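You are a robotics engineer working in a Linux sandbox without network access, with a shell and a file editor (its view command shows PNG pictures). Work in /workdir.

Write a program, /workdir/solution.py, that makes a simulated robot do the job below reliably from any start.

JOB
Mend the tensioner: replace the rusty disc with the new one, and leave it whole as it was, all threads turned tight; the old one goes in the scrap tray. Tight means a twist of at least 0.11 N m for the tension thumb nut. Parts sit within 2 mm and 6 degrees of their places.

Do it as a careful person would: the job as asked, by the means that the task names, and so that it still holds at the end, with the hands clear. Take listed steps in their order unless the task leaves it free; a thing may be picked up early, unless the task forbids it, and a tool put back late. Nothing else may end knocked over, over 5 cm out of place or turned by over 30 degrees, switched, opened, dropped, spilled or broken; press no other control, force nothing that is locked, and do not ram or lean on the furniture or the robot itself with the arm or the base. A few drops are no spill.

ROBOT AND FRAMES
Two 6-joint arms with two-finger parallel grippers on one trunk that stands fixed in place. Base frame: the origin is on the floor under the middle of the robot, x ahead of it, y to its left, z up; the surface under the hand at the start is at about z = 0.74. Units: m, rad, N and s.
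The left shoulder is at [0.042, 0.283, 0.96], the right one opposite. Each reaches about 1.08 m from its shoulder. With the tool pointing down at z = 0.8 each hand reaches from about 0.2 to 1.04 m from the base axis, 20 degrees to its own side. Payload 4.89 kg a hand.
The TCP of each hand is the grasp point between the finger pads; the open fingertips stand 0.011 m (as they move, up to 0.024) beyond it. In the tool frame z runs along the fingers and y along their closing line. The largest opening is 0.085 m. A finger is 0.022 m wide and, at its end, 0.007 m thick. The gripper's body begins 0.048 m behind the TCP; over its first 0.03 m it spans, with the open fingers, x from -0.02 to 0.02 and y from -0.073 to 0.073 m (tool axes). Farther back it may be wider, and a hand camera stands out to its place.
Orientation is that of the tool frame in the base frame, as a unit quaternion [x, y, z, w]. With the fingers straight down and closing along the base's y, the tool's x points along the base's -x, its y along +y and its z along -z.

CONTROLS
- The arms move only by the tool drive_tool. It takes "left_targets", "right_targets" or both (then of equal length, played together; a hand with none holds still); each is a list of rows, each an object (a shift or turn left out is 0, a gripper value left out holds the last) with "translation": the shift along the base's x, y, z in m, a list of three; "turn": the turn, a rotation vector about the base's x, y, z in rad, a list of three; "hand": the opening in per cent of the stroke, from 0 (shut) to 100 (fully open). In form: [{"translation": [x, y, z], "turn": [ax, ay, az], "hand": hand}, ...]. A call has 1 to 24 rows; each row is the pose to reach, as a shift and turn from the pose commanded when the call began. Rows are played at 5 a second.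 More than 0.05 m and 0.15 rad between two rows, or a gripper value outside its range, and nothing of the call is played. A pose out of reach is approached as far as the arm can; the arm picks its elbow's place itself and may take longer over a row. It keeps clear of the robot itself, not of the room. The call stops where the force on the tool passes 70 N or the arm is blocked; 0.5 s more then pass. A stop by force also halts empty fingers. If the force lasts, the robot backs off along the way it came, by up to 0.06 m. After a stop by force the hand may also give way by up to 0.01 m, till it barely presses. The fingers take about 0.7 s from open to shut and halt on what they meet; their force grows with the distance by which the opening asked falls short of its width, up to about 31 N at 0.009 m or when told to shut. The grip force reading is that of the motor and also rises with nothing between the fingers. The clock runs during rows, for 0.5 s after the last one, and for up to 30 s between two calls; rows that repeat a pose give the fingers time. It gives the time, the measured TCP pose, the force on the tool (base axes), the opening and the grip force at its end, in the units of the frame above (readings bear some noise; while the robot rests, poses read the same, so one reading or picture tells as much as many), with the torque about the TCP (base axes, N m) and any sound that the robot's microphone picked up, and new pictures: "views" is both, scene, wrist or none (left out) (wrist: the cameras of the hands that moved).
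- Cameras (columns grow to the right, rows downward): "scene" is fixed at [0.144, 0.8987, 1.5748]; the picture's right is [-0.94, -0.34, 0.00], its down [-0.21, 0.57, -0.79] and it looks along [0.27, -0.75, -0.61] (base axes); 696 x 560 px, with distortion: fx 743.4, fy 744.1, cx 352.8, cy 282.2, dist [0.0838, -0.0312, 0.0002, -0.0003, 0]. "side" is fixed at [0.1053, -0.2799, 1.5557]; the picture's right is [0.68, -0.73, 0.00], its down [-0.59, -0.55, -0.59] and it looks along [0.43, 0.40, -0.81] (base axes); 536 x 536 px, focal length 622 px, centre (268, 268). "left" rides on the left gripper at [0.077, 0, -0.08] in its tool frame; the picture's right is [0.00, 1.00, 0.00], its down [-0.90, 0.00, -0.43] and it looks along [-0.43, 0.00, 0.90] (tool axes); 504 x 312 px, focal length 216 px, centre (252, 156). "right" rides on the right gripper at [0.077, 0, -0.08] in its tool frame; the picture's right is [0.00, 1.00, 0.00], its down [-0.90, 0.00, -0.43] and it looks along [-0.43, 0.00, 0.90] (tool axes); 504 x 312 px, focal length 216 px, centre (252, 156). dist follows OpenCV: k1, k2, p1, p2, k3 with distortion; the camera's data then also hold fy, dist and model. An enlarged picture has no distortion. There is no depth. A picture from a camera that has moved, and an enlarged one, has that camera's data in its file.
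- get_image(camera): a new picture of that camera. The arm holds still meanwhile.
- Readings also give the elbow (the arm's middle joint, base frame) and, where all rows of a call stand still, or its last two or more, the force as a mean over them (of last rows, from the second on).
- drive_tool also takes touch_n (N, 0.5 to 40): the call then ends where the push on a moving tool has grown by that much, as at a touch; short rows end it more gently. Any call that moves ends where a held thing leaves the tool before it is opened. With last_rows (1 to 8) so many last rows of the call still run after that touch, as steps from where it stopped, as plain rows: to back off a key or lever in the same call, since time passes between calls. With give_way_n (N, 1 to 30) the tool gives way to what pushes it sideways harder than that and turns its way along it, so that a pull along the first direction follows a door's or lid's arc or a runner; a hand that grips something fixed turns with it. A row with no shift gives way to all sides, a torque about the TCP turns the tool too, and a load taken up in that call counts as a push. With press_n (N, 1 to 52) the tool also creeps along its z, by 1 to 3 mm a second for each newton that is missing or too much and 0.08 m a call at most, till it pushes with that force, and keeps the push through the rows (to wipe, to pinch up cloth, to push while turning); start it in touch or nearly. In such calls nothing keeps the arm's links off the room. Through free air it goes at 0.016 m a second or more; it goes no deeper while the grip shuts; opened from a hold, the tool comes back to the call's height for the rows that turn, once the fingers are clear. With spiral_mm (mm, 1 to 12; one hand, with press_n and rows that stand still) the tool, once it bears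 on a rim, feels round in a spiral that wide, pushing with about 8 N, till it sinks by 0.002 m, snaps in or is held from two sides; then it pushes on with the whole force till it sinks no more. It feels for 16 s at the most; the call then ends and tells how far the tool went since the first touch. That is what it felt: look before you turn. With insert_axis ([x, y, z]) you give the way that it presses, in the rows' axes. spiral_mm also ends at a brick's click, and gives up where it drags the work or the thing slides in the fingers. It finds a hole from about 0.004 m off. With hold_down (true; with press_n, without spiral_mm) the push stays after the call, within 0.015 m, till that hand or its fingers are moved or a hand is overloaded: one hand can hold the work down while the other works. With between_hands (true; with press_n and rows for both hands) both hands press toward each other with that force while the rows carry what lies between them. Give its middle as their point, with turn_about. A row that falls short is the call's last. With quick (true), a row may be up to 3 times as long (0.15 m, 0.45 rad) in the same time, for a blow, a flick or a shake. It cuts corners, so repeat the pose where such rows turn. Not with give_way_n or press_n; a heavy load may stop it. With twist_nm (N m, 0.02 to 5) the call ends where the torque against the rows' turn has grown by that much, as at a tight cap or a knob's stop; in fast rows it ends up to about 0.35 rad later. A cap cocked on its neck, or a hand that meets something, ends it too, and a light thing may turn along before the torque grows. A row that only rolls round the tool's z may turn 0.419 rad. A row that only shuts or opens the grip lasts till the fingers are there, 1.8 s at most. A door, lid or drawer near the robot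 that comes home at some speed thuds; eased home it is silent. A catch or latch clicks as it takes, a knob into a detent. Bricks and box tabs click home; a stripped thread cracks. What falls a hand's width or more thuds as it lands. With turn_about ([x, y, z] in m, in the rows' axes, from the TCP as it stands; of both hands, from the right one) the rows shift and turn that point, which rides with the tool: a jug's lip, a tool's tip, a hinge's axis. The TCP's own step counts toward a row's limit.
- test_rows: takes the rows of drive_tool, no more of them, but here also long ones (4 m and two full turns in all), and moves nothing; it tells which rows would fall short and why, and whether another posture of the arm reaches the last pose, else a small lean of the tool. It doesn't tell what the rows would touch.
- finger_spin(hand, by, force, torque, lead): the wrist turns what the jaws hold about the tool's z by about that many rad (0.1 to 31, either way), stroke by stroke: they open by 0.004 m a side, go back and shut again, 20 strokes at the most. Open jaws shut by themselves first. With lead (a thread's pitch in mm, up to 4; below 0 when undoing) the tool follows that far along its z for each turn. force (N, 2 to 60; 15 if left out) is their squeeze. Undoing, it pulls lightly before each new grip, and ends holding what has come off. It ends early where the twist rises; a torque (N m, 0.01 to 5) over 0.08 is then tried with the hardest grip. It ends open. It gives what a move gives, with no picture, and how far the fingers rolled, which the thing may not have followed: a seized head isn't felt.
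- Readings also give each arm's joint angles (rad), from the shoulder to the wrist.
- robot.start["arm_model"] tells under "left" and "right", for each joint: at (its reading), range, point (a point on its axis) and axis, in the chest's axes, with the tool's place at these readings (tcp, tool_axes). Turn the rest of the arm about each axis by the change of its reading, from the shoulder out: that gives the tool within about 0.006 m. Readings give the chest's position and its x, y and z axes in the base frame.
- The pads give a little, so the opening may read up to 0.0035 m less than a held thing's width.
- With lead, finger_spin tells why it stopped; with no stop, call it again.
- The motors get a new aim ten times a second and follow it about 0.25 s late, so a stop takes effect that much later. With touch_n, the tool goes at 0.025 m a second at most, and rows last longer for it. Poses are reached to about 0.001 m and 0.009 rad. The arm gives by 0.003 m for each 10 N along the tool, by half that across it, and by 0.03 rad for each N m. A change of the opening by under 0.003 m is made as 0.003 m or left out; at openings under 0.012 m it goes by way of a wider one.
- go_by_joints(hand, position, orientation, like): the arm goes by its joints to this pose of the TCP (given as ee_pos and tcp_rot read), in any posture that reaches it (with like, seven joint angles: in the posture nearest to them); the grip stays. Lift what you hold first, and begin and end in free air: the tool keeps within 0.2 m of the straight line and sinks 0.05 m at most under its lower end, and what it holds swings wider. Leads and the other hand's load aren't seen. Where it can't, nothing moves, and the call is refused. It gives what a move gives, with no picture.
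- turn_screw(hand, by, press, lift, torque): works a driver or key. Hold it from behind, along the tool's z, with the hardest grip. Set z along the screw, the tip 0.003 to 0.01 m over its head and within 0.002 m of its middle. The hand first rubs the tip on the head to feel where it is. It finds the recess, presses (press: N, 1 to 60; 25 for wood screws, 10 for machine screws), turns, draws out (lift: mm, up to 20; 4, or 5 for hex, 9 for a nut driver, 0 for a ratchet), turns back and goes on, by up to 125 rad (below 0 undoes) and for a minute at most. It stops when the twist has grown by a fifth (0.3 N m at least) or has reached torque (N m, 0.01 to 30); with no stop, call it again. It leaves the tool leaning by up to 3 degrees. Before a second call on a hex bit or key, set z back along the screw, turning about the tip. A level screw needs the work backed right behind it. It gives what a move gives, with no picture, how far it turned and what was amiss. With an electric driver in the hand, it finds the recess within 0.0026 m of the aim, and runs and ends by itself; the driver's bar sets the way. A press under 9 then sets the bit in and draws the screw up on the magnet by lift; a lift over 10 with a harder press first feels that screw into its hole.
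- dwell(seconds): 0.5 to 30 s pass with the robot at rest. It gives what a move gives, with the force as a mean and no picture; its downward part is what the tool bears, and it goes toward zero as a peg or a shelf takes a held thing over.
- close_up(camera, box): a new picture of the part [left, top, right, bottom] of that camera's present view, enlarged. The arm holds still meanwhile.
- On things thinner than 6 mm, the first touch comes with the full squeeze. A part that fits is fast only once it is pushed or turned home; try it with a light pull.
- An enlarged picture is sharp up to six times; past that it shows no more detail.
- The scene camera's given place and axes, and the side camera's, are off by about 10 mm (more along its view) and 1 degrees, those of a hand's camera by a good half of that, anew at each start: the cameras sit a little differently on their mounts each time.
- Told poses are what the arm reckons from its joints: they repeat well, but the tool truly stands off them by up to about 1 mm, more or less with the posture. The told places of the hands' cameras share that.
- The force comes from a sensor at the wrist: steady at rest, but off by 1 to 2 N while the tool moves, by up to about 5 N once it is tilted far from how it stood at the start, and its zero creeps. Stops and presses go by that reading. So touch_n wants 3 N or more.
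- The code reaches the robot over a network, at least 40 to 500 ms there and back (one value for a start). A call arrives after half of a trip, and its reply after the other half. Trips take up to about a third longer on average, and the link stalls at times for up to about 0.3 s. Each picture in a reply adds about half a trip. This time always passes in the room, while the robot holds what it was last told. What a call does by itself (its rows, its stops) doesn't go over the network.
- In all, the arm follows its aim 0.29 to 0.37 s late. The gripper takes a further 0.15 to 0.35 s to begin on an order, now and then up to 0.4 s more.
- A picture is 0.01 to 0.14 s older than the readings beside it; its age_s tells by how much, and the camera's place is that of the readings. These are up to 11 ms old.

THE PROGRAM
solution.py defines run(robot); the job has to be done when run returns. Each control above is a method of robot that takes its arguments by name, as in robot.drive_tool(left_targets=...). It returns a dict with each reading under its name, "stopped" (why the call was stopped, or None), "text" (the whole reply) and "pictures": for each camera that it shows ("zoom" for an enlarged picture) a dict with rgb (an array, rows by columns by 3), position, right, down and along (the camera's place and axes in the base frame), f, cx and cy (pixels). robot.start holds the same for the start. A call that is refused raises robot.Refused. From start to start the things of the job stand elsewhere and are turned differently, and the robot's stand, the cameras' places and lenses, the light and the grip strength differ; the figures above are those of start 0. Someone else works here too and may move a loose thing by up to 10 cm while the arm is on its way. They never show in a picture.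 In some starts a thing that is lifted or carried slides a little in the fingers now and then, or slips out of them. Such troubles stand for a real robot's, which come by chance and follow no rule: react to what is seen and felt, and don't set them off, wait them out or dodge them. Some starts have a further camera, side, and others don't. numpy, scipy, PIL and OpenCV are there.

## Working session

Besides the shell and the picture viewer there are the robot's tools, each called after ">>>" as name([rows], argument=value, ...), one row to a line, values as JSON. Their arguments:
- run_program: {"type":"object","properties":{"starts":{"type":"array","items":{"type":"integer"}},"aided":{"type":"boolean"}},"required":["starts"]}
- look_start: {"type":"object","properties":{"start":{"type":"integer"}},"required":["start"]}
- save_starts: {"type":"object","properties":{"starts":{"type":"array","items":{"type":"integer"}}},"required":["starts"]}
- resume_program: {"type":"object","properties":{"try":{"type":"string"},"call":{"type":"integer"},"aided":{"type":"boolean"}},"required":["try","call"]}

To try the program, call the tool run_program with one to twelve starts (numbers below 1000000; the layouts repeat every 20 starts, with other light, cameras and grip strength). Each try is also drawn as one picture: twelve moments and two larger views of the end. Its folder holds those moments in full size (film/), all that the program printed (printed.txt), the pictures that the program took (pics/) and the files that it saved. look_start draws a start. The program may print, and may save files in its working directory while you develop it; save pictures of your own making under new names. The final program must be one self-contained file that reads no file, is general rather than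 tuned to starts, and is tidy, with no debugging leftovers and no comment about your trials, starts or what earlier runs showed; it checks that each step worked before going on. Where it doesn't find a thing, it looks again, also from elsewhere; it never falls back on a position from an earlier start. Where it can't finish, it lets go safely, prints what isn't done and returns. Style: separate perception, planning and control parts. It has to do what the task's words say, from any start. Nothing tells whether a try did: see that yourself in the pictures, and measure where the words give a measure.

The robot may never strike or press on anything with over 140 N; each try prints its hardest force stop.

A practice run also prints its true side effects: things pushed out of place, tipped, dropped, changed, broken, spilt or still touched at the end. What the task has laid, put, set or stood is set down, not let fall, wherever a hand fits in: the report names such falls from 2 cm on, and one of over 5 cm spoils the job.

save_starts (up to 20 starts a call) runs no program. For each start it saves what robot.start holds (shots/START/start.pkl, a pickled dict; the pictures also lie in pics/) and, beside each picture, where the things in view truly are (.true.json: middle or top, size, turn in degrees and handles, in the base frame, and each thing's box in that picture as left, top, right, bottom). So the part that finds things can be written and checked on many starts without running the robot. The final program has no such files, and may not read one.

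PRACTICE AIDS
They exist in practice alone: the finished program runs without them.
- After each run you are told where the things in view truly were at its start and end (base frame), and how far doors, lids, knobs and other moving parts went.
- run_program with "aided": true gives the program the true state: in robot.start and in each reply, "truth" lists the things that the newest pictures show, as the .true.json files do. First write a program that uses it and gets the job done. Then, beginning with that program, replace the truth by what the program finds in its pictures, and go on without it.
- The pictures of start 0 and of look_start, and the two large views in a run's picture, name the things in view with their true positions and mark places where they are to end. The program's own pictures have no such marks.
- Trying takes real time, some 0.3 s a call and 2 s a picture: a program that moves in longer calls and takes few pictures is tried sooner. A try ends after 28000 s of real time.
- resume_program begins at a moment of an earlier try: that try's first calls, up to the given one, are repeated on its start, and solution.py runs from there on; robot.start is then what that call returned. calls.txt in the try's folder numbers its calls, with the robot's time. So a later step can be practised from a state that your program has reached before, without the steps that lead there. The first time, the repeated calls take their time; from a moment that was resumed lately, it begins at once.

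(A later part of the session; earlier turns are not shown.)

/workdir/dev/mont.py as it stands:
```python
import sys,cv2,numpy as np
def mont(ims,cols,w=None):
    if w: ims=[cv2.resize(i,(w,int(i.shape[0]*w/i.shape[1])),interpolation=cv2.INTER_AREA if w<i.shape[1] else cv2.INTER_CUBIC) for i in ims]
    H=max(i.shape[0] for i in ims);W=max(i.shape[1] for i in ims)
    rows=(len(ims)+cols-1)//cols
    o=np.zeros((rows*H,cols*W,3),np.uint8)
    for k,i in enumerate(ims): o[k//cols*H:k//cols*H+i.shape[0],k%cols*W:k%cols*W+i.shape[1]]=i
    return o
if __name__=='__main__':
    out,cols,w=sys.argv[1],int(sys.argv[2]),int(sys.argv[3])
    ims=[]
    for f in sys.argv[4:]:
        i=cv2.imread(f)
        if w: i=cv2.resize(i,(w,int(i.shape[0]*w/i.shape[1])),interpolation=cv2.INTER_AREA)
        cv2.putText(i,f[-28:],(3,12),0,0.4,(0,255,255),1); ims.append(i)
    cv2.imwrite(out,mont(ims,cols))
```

```bash
cd /workdir; ls; ls dev runs; cat dev/aided.py; cat dev/pk.py
```

```text
dev
pics
runs
shots
solution.py
start0
dev:
__pycache__
aided.py
lib.py
m1.png
m2.png
m3.png
mont.py
pk.py

runs:
002_start0
003_start0
004_start0
005_start0
006_start0
007_start1
007_start2
008_start3
009_start4
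010_start10
010_start3
010_start4
010_start5
010_start6
010_start7
010_start8
010_start9
import sys,time,pickle
import numpy as np
from scipy.spatial.transform import Rotation as Rot
DOWN=Rot.from_quat([0,1,0,0])
np.set_printoptions(precision=4,suppress=True,linewidth=200)
def yawR(a): return Rot.from_rotvec([0,0,a])*DOWN
Z=lambda z:np.array([0,0,z]); T=0.0232
class Lost(Exception): pass
class Arm:
    def __init__(s,robot,hand):
        s.r=robot;s.h=hand;s.last=robot.start;s.sync();s.n=0;s.truth=robot.start.get('truth',[]);s.held=False
    @property
    def pos(s): return np.array(s.last[s.h+'_ee_pos'])
    @property
    def rot(s): return Rot.from_quat(s.last[s.h+'_tcp_rot'])
    @property
    def width(s): return s.last[s.h+'_gripper_width']
    def sync(s): s.p=s.pos;s.R=s.rot
    def show(s,tag=''):
        l=s.last;h=s.h
        extra=[x[:130] for x in l['text'].split('\n') if not x.startswith(('left_','right_','chest','t:','left joints','right joints','stopped'))]
        print(tag,'t',l['t'],l[h+'_ee_pos'],'yaw',(s.rot*DOWN.inv()).as_rotvec().round(2)[2],'F',l[h+'_force'],'Tz',l[h+'_torque'][2],'w',s.width,(l['stopped'] or '')[:90],extra or '')
    def go(s,p,R=None,w=None,step=0.04,hold=0,tag=None,**kw):
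        R=s.R if R is None else R
        d=np.array(p)-s.p; v=(R*s.R.inv()).as_rotvec()
        n=int(min(24-hold,max(1,np.ceil(np.linalg.norm(d)/step),np.ceil(np.linalg.norm(v)/0.14))))
        rows=[dict(translation=list(d*k/n),turn=list(v*k/n)) for k in list(range(1,n+1))+[n]*hold]
        if w is not None:
            for r in rows:r['hand']=min(100,w/0.085*100)
        s.last=s.r.drive_tool(**{s.h+'_targets':rows},**kw)
        if s.last['stopped']:
            u=d/max(1e-9,np.linalg.norm(d)); s.p=s.p+u*((s.pos-s.p)@u)
            if 'touch_n' not in kw: s.sync()
        else:
            s.p=np.array(p,float); s.R=R
            if hold:
                s.p=s.p+0.3*(s.pos-s.p); s.R=Rot.from_rotvec(0.3*(s.rot*s.R.inv()).as_rotvec())*s.R
        if tag or s.last['stopped'] or 'heard' in s.last['text'] or 'sound' in s.last['text']: s.show(tag or 'go')
        if s.held and (s.width<s.held-0.004 or (s.last['stopped'] and not kw)): raise Lost()
    def grip(s,w):
        s.held=False
        s.last=s.r.drive_tool(**{s.h+'_targets':[dict(hand=min(100,w/0.085*100))]})
        if w==0: s.held=s.width; s.show('grip')
    def spin(s,**kw):
        s.last=s.r.finger_spin(hand=s.h,**kw); s.sync(); s.show('spin')
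    def keep(s,tag,r,cam):
        s.truth=r.get('truth',s.truth)
        pickle.dump(dict(pic=r['pictures'][cam],tag=tag,truth=s.truth,pos=s.pos,quat=s.rot.as_quat(),width=s.width),open(f'v{s.n:03d}_{tag}.pkl','wb')); s.n+=1
    def look(s,tag,cam=None): s.keep(tag,s.r.get_image(camera=cam or s.h),cam or s.h)
    def zoom(s,tag,P,half):
        R=s.rot.as_matrix(); pos=s.pos+R@[0.077,0,-0.08]; W,H=504,312
        d=(np.atleast_2d(P)-pos)@R; z=d@[-0.43,0,0.903]; u=252+215.6*d[:,1]/z; v=156+215.6*(d@[-0.903,0,-0.43])/z; m=half*215.6/z
        u0,u1,v0,v1=(u-m).min(),(u+m).max(),(v-m).min(),(v+m).max(); u=(u0+u1)/2;v=(v0+v1)/2
        hh=min(H/2,max((v1-v0)/2,(u1-u0)/2*H/W,H/12)); hw=hh*W/H
        u=np.clip(u,hw,W-hw); v=np.clip(v,hh,H-hh)
        s.keep(tag,s.r.close_up(camera=s.h,box=[int(u-hw),int(v-hh),int(u+hw),int(v+hh)]),'zoom')
    def find(s,name): return [t for t in s.truth if t['name']==name and 'centre' in t]
    def inhand(s,tag):
        s.zoom(tag,s.pos-Z(0.016),0.024)
        for t in s.truth:
            if 'centre' in t and np.linalg.norm(np.array(t['centre'])-s.pos+Z(0.018))<0.016:
                print('    inhand',tag,t['name'],(s.rot.inv().apply(np.array(t['centre'])-s.pos)*1000).round(1),'tilt',t['tilt'],'w',s.width)
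def run(robot):
    t0=time.time()
    a=Arm(robot,'left'); b=Arm(robot,'right')
    try: job(a,b)
    except Lost:
        print('LOST'); a.held=False; a.show('lost'); a.look('lost'); a.last=robot.dwell(seconds=2); a.show('dwell'); a.go(a.p*[1,1,0]+Z(0.98),hold=2); a.look('lost');a.look('lost','scene')
        print([(t['name'],t['centre'],t['tilt']) for t in a.truth if 'centre' in t])
    print('real',time.time()-t0)
def job(a,b):
    b.go([0.40,-0.50,1.12])
    a.go([0.48,0.05,1.10],DOWN,hold=2); a.look('over')
    a.zoom('overz',[0.57,0.05,0.76],0.2)
    S=np.array(a.find('rusty disc')[0]['centre'])*[1,1,0]; O=S+[0,-0.068,0]; M=(S+O)/2
    for yaw,h,off in((0,0.95,0),(-1.3,0.95,0),(-1.3,0.865,0),(0,0.865,0),(1.3,0.865,0),(1.3,0.95,0)):
        a.go(M+Z(h),yawR(yaw),hold=2); a.zoom('cal',M+Z(0.82),0.05)
    a.go(M+[-0.04,0,0.865],DOWN,hold=2); a.zoom('rust',M+Z(0.795),0.04)
    def block(tag):
        if not a.find('peg block'): a.look('seek')
        for k in range(3):
            t=a.find('peg block')[0]; B=np.array(t['centre'])*[1,1,0]
            a.go(B+[0.04,0,0.875],DOWN,hold=2); a.zoom(tag,B+Z(0.75),0.09)
            t=a.find('peg block')[0]
            if np.linalg.norm(np.array(t['centre'])*[1,1,0]-B)<0.01: break
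            print('BLOCK MOVED',B,t['centre'],a.last['t'])
        th=np.radians(t['yaw']); B=np.array(t['centre'])*[1,1,0]
        ex=np.array([np.cos(th),np.sin(th),0]);ey=np.array([-np.sin(th),np.cos(th),0])
        yaw=(th+np.pi/2)%(np.pi/2)-np.pi/4
        return [B+ex*x+ey*y for x,y in((-0.046,-0.023),(0,0.023),(0,-0.023),(0.046,0.023),(0.046,-0.023))],yawR(yaw)
    block('block0')
    a.go(S+Z(0.87),DOWN,w=0.008,hold=2); a.zoom('nut',S+Z(0.82),0.025)
    a.go(S+Z(0.851),hold=1); a.go(S+Z(0.84),step=0.001,touch_n=3,tag='nuttop')
    a.go(S+Z(0.86),w=0.038,hold=2); a.go(S+Z(0.806+T),hold=1)
    for k in range(6):
        a.spin(by=-25,lead=-1,force=20)
        if a.last['stopped']: break
    a.held=a.width
    a.go(a.p+Z(0.02),step=0.01); a.go(S+Z(0.87),DOWN,hold=1); a.inhand('nut')
    def park(name,i,tip):
        pegs,RP=block('block')
        a.go(pegs[i]+Z(0.84),RP,hold=1); a.inhand(name); a.zoom('hover',pegs[i]+Z(0.76),0.09)
        a.go(pegs[i]+Z(0.774+tip+T),hold=1)
        a.go(pegs[i]+Z(0.756+tip+T),step=0.003,touch_n=3,tag='park'); print('   bottom',round(a.pos[2]-tip-T,4))
        a.grip(a.width+0.009); a.go(pegs[i]+Z(0.87))
    def pick(name,zt,w):
        a.go(S+Z(0.87),DOWN,w=w+0.009,hold=2); a.zoom('post_'+name,S+Z(zt+0.01),0.03)
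        a.go(S+Z(zt+T),hold=1); a.grip(0)
        a.go(S+Z(0.87),step=0.015,hold=1); a.inhand(name)
    park('nut',0,-0.001)
    pick('spring',0.793,0.016); park('spring',1,0.002)
    pick('washer',0.7858,0.024); park('washer',2,0.0008)
    pick('upper',0.7803,0.030); park('upper',3,0)
    pick('rusty',0.771,0.030)
    a.look('seek'); 
    if not a.find('scrap tray'): a.look('seek','scene')
    C=np.array(a.find('scrap tray')[0]['centre'])*[1,1,0]
    a.go(C+[0.04,0,0.875],hold=2); a.zoom('tray',C+Z(0.75),0.09); C2=np.array(a.find('scrap tray')[0]['centre'])*[1,1,0]
    if np.linalg.norm(C-C2)>0.005: print('TRAY MOVED',C,C2)
    C=C2; a.go(C+Z(0.84),hold=1);a.inhand('rusty'); a.go(C+Z(0.775)); a.go(C+Z(0.76),step=0.003,touch_n=3,tag='tray'); a.grip(0.04); a.go(C+Z(0.87),hold=1); a.zoom('trayfull',C+Z(0.75),0.07)
    a.go(S+Z(0.87),hold=1); a.zoom('post_bare',S+Z(0.8),0.03); a.look('seek')
    def fetch(name,i,tip,w):
        pegs,RP=block('block')
        a.go(pegs[i]+Z(0.84),RP,w=w+0.009,hold=2); a.zoom('peg_'+name,pegs[i]+Z(0.765),0.03)
        a.go(pegs[i]+Z(0.762+tip+T),hold=1); a.grip(0); a.go(pegs[i]+Z(0.87),hold=1); a.inhand(name)
    def put(name,tip,seat,w):
        a.go(S+Z(0.87),DOWN,hold=1); a.inhand(name)
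        a.go(S+Z(0.819+tip+T),hold=1)
        a.go(S+Z(seat+tip+T-0.004),step=0.004,touch_n=4,tag='put'); print('   bottom',round(a.pos[2]-tip-T,4))
        if a.pos[2]-tip-T>seat+0.004:
            a.go(a.p,hold=3,press_n=10,spiral_mm=4,tag='spiral'); a.sync()
            a.go(a.p*[1,1,0]+Z(seat+tip+T-0.004),step=0.004,touch_n=4,tag='put'); print('   bottom',round(a.pos[2]-tip-T,4))
        if w:
            a.grip(w+0.009); a.go(S+Z(0.87),hold=1); a.zoom('done_'+name,S+Z(seat+0.01),0.03); a.look('seek')
    fetch('new',4,-0.005,0.03); put('new',-0.005,0.776,0.03)
    fetch('upper',3,-0.001,0.03); put('upper',-0.001,0.7805,0.03)
    fetch('washer',2,0.0005,0.024); put('washer',0.0005,0.785,0.024)
    fetch('spring',1,0.001,0.016); put('spring',0.001,0.791,0.016)
    fetch('nut',0,-0.003,0.026); put('nut',-0.003,0.813,0)
    a.held=False
    for k in range(6):
        a.spin(by=25,lead=1,force=20,torque=0.16)
        a.inhand('spin')
        if a.last['stopped']: break
    a.go(a.p*[1,1,0]+Z(0.87),w=0.04); a.go(M+[-0.04,0,0.865],DOWN,w=0.085,hold=2); a.zoom('final',M+Z(0.795),0.04)
    print([(t['name'],t['centre'],t['tilt']) for t in a.truth if 'centre' in t])
import sys,pickle,cv2,glob,os,numpy as np
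sys.path.insert(0,'/workdir/dev')
from mont import mont
def load(f): return pickle.load(open(f,'rb'))
if __name__=='__main__':
    out,cols,w=sys.argv[1],int(sys.argv[2]),int(sys.argv[3]); ims=[]
    for f in sys.argv[4:]:
        i=load(f)['pic']['rgb'][:,:,::-1].copy(); i=cv2.resize(i,(w,int(w*312/504)),interpolation=cv2.INTER_AREA)
        cv2.putText(i,f.split('start')[-1][:-4],(3,12),0,0.4,(0,255,255),1); ims.append(i)
    cv2.imwrite(out,mont(ims,cols))
```

```bash
cd /workdir; cat solution.py; ls runs/007_start1 runs/010_start3; cat shots/3/pics/*left*.true.json 2>/dev/null | head -120; ls shots/3 shots/3/pics
```

```text
import sys; sys.path.insert(0,'/workdir/dev')
import aided
from aided import *
def job(a,b):
    b.go([0.40,-0.50,1.12])
    a.go([0.48,0.05,1.10],DOWN,hold=2); a.look('over')
    a.zoom('overz',[0.57,0.05,0.76],0.2)
    S=np.array(a.find('rusty disc')[0]['centre'])*[1,1,0]; O=S+[0,-0.068,0]; M=(S+O)/2
    for yaw,h in((0,0.96),(-1.3,0.96),(-1.3,0.865),(1.3,0.865),(1.3,0.96)):
        a.go(M+Z(h),yawR(yaw),hold=2); a.zoom('cal',[S+Z(0.817),O+Z(0.817)],0.026)
    a.go(M+[-0.04,0,0.865],DOWN,hold=2); a.zoom('rust',[S+Z(0.817),O+Z(0.817),S+Z(0.785)],0.024)
    def block(tag):
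        if not a.find('peg block'): a.look('seek')
        if not a.find('peg block'): a.look('seek','scene')
        for k in range(3):
            t=a.find('peg block')[0]; B=np.array(t['centre'])*[1,1,0]
            a.go(B+[0.04,0,0.875],DOWN,hold=2); a.zoom(tag,B+Z(0.75),0.09)
            if not a.find('peg block'): a.look('seek')
            if not a.find('peg block'): a.look('seek','scene')
            t=a.find('peg block')[0]
            if np.linalg.norm(np.array(t['centre'])*[1,1,0]-B)<0.01: break
            print('BLOCK MOVED',B,t['centre'],a.last['t'])
        th=np.radians(t['yaw']); B=np.array(t['centre'])*[1,1,0]
        ex=np.array([np.cos(th),np.sin(th),0]);ey=np.array([-np.sin(th),np.cos(th),0])
        yaw=(th+np.pi/2)%(np.pi/2)-np.pi/4
        return [B+ex*x+ey*y for x,y in((-0.046,-0.023),(0,0.023),(0,-0.023),(0.046,0.023),(0.046,-0.023))],yawR(yaw)
    i=4;tip=-0.005
    for j in (1,2,0):
        pegs,RP=block('block')
        a.go(pegs[i]+Z(0.84),RP,w=0.039,hold=2); a.zoom('hover',pegs[i]+Z(0.76),0.09)
        D=[t for t in a.find('disc') if t['centre'][2]<0.77]
        if not D or np.linalg.norm((np.array(D[0]['centre'])-pegs[i])[:2])>0.004: print('MOVED AT HOVER',D,pegs[i]); pegs,RP=block('block'); a.go(pegs[i]+Z(0.84),RP,w=0.039,hold=2)
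        a.go(pegs[i]+Z(0.762+tip+T),hold=1); a.grip(0); a.go(pegs[i]+Z(0.87),hold=1); a.inhand('new')
        a.go(S+Z(0.87),DOWN,hold=1); a.inhand('new')
        a.go(pegs[j]+Z(0.84),RP,hold=1); a.inhand('new')
        a.go(pegs[j]+Z(0.774+tip+T),hold=1)
        a.go(pegs[j]+Z(0.756+tip+T),step=0.003,touch_n=3); print('   bottom',round(a.pos[2]-tip-T,4))
        a.grip(0.039); a.go(pegs[j]+Z(0.87)); i=j
aided.job=job
runs/007_start1:
calls.txt
film
film.png
pics
printed.txt
solution.py
v000_over.pkl
v001_overz.pkl
v002_cal.pkl
v003_cal.pkl
v004_cal.pkl
v005_cal.pkl
v006_cal.pkl
v007_cal.pkl
v008_rust.pkl
v009_block0.pkl
v010_nut.pkl
v011_nut.pkl
v012_block.pkl
v013_nut.pkl
v014_hover.pkl
v015_post_spring.pkl
v016_spring.pkl
v017_block.pkl
v018_spring.pkl
v019_hover.pkl
v020_post_washer.pkl
v021_washer.pkl
v022_block.pkl
v023_washer.pkl
v024_hover.pkl
v025_post_upper.pkl
v026_upper.pkl
v027_block.pkl
v028_upper.pkl
v029_hover.pkl
v030_post_rusty.pkl
v031_rusty.pkl
v032_seek.pkl
v033_tray.pkl
v034_rusty.pkl
v035_trayfull.pkl
v036_post_bare.pkl
v037_seek.pkl
v038_block.pkl
v039_peg_new.pkl
v040_new.pkl
v041_new.pkl
v042_done_new.pkl
v043_seek.pkl
v044_block.pkl
v045_peg_upper.pkl
v046_upper.pkl
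v047_upper.pkl
v048_lost.pkl
v049_lost.pkl
v050_lost.pkl

runs/010_start3:
calls.txt
film
film.png
pics
printed.txt
solution.py
v000_over.pkl
v001_overz.pkl
v002_cal.pkl
v003_cal.pkl
v004_cal.pkl
v005_cal.pkl
v006_cal.pkl
v007_rust.pkl
v008_block.pkl
v009_hover.pkl
v010_new.pkl
v011_new.pkl
v012_new.pkl
v013_block.pkl
v014_hover.pkl
v015_new.pkl
v016_new.pkl
v017_new.pkl
v018_block.pkl
v019_hover.pkl
v020_new.pkl
v021_new.pkl
v022_new.pkl
{"time_s": 0.0, "things": [{"name": "disc", "centre": [0.513, 0.164, 0.764], "size": [0.03, 0.029, 0.004], "yaw": -90.0, "tilt": 0, "foot_top_z": [0.762, 0.766], "box": [194, 49, 212, 68]}, {"name": "disc", "centre": [0.565, 0.014, 0.783], "size": [0.03, 0.029, 0.004], "yaw": -90.0, "tilt": 180, "foot_top_z": [0.78, 0.785], "box": [107, 84, 125, 102]}, {"name": "release washer", "centre": [0.565, 0.014, 0.788], "size": [0.024, 0.023, 0.006], "yaw": -90.0, "tilt": 0, "foot_top_z": [0.785, 0.791], "box": [107, 86, 122, 101]}, {"name": "tension spring", "centre": [0.565, 0.014, 0.8], "size": [0.016, 0.015, 0.018], "yaw": -90.0, "tilt": 0, "foot_top_z": [0.791, 0.809], "box": [110, 89, 118, 98]}, {"name": "disc", "centre": [0.565, -0.054, 0.778], "size": [0.03, 0.029, 0.004], "yaw": -90.0, "tilt": 0, "foot_top_z": [0.776, 0.78], "box": [76, 84, 88, 101]}, {"name": "disc", "centre": [0.565, -0.054, 0.783], "size": [0.03, 0.029, 0.004], "yaw": -90.0, "tilt": 180, "foot_top_z": [0.78, 0.785], "box": [67, 84, 86, 102]}, {"name": "release washer", "centre": [0.565, -0.054, 0.788], "size": [0.024, 0.023, 0.006], "yaw": -90.0, "tilt": 0, "foot_top_z": [0.785, 0.791], "box": [66, 86, 82, 101]}, {"name": "tension spring", "centre": [0.565, -0.054, 0.8], "size": [0.016, 0.015, 0.018], "yaw": -90.0, "tilt": 0, "foot_top_z": [0.791, 0.809], "box": [68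, 89, 78, 99]}, {"name": "tension thumb nut", "centre": [0.565, 0.014, 0.816], "size": [0.026, 0.025, 0.014], "yaw": -90.0, "tilt": 0, "foot_top_z": [0.809, 0.823], "box": [93, 87, 115, 106]}, {"name": "tension thumb nut", "centre": [0.565, -0.054, 0.816], "size": [0.026, 0.025, 0.014], "yaw": -90.0, "tilt": 0, "foot_top_z": [0.809, 0.823], "box": [49, 87, 72, 106]}, {"name": "rusty disc", "centre": [0.565, 0.014, 0.778], "size": [0.03, 0.029, 0.004], "yaw": -90.0, "tilt": 0, "foot_top_z": [0.776, 0.78], "box": [114, 83, 127, 101]}, {"name": "scrap tray", "top": [0.536, -0.223, 0.744], "size": [0.104, 0.079], "yaw": -75.0}, {"name": "die spring", "centre": [0.605, -0.365, 0.762], "size": [0.023, 0.022, 0.045], "yaw": -90.0, "tilt": 0, "foot_top_z": [0.74, 0.785]}, {"name": "die spring", "centre": [0.605, -0.43, 0.762], "size": [0.023, 0.022, 0.045], "yaw": -90.0, "tilt": 0, "foot_top_z": [0.74, 0.785]}, {"name": "eyelet anvil", "centre": [0.51, -0.335, 0.76], "size": [0.018, 0.018, 0.029], "yaw": -90.0, "tilt": 0, "foot_top_z": [0.746, 0.775]}, {"name": "hook anvil", "centre": [0.51, -0.375, 0.76], "size": [0.018, 0.018, 0.029], "yaw": -90.0, "tilt": 0, "foot_top_z": [0.746, 0.775]}]}shots/3:
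pics
start.pkl

shots/3/pics:
000_left.json
000_left.png
000_left.true.json
000_right.json
000_right.png
000_right.true.json
000_scene.json
000_scene.png
000_scene.true.json
000_side.json
000_side.png
000_side.true.json
```

```bash
cd /workdir; python3 dev/pk.py dev/m1.png 4 480 runs/010_start*/v000_over.pkl runs/007_start*/v000_over.pkl; python3 dev/pk.py dev/m2.png 4 480 runs/010_start3/v00[1-9]*.pkl runs/010_start3/v01[0-6]*.pkl
```

```text
(no output)
```

View /workdir/dev/m1.png

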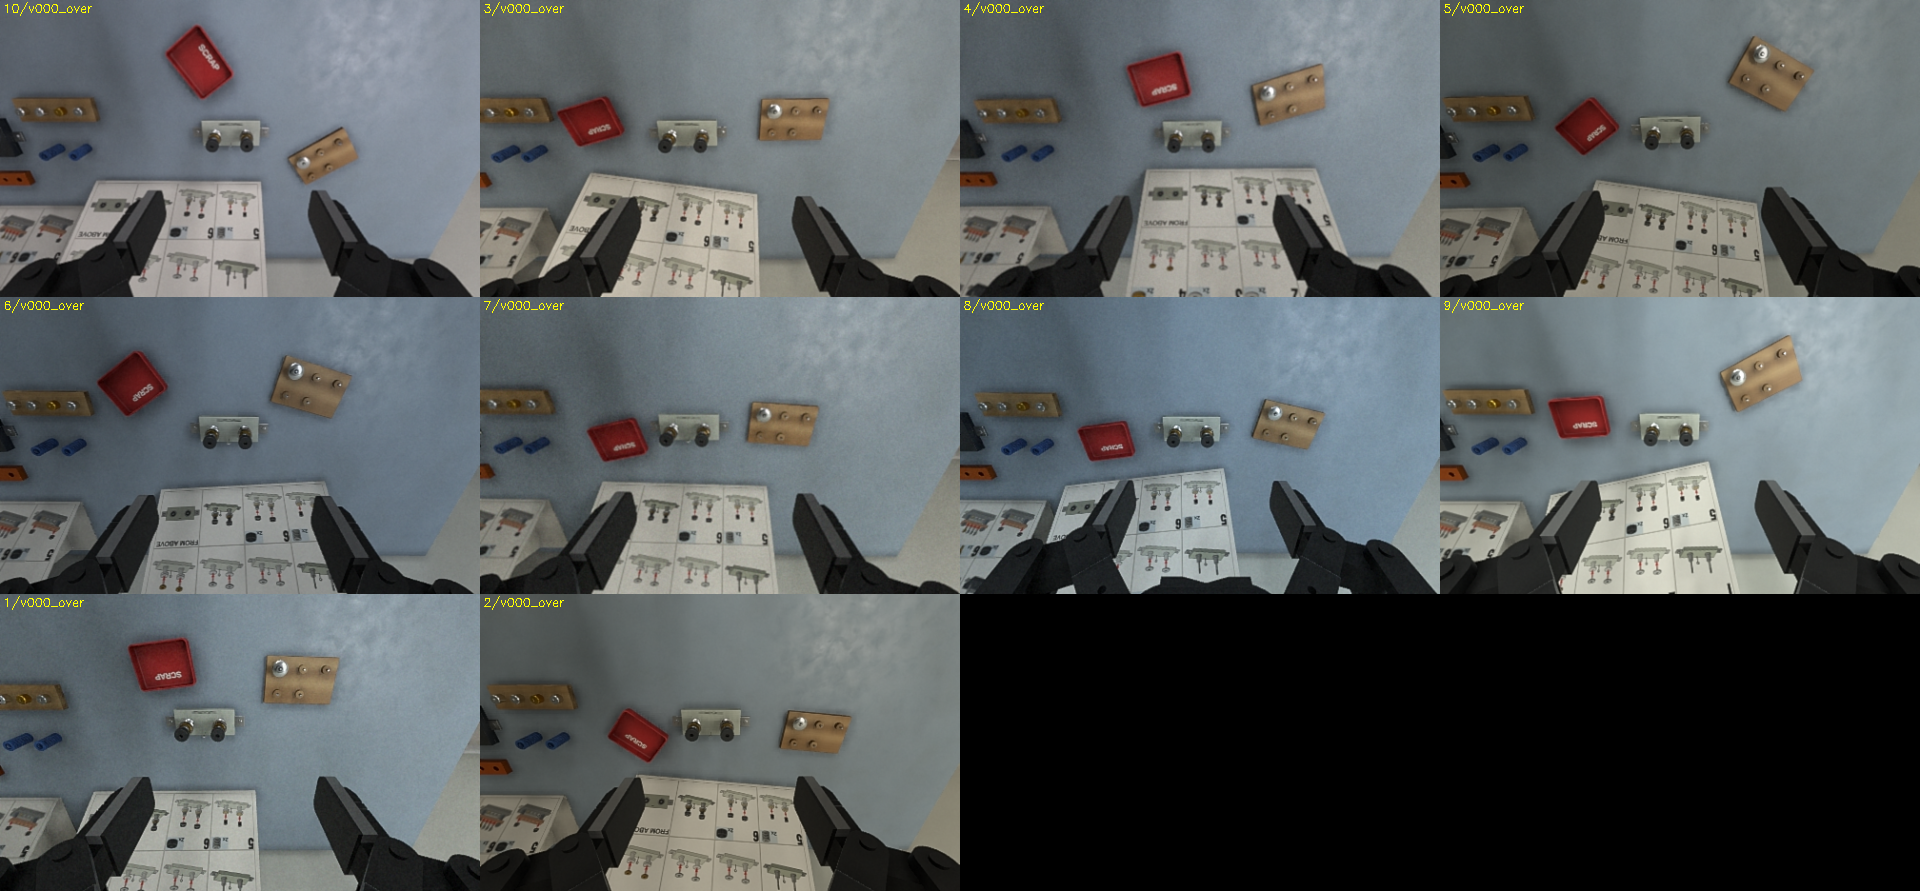

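View /workdir/dev/m2.png

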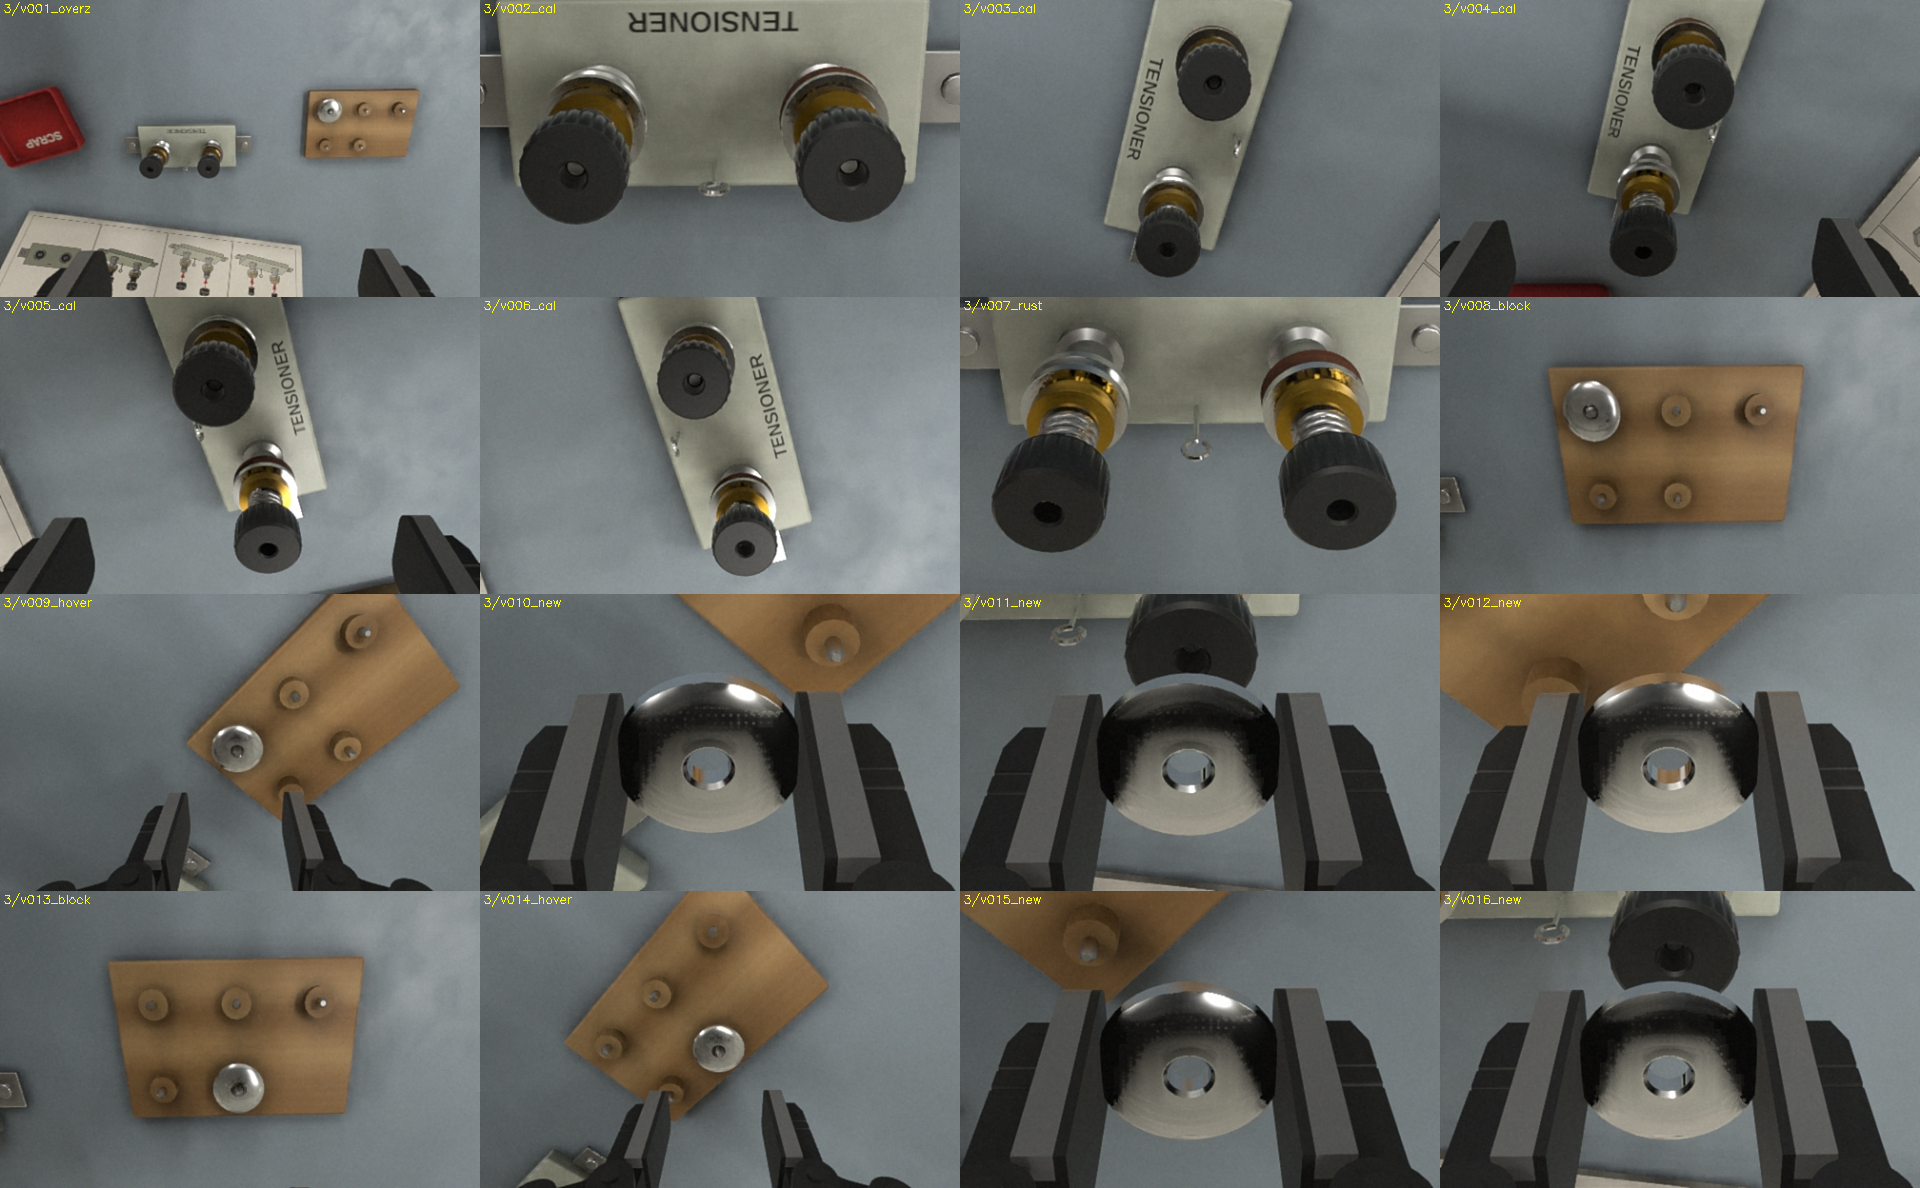

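```bash
cd /workdir; python3 dev/pk.py dev/m1.png 4 480 runs/007_start2/v01[0-9]*.pkl runs/007_start2/v02[0-9]*.pkl;  python3 dev/pk.py dev/m2.png 4 480 runs/007_start2/v03[0-9]*.pkl runs/007_start2/v04[0-9]*.pkl
```

```text
(no output)
```

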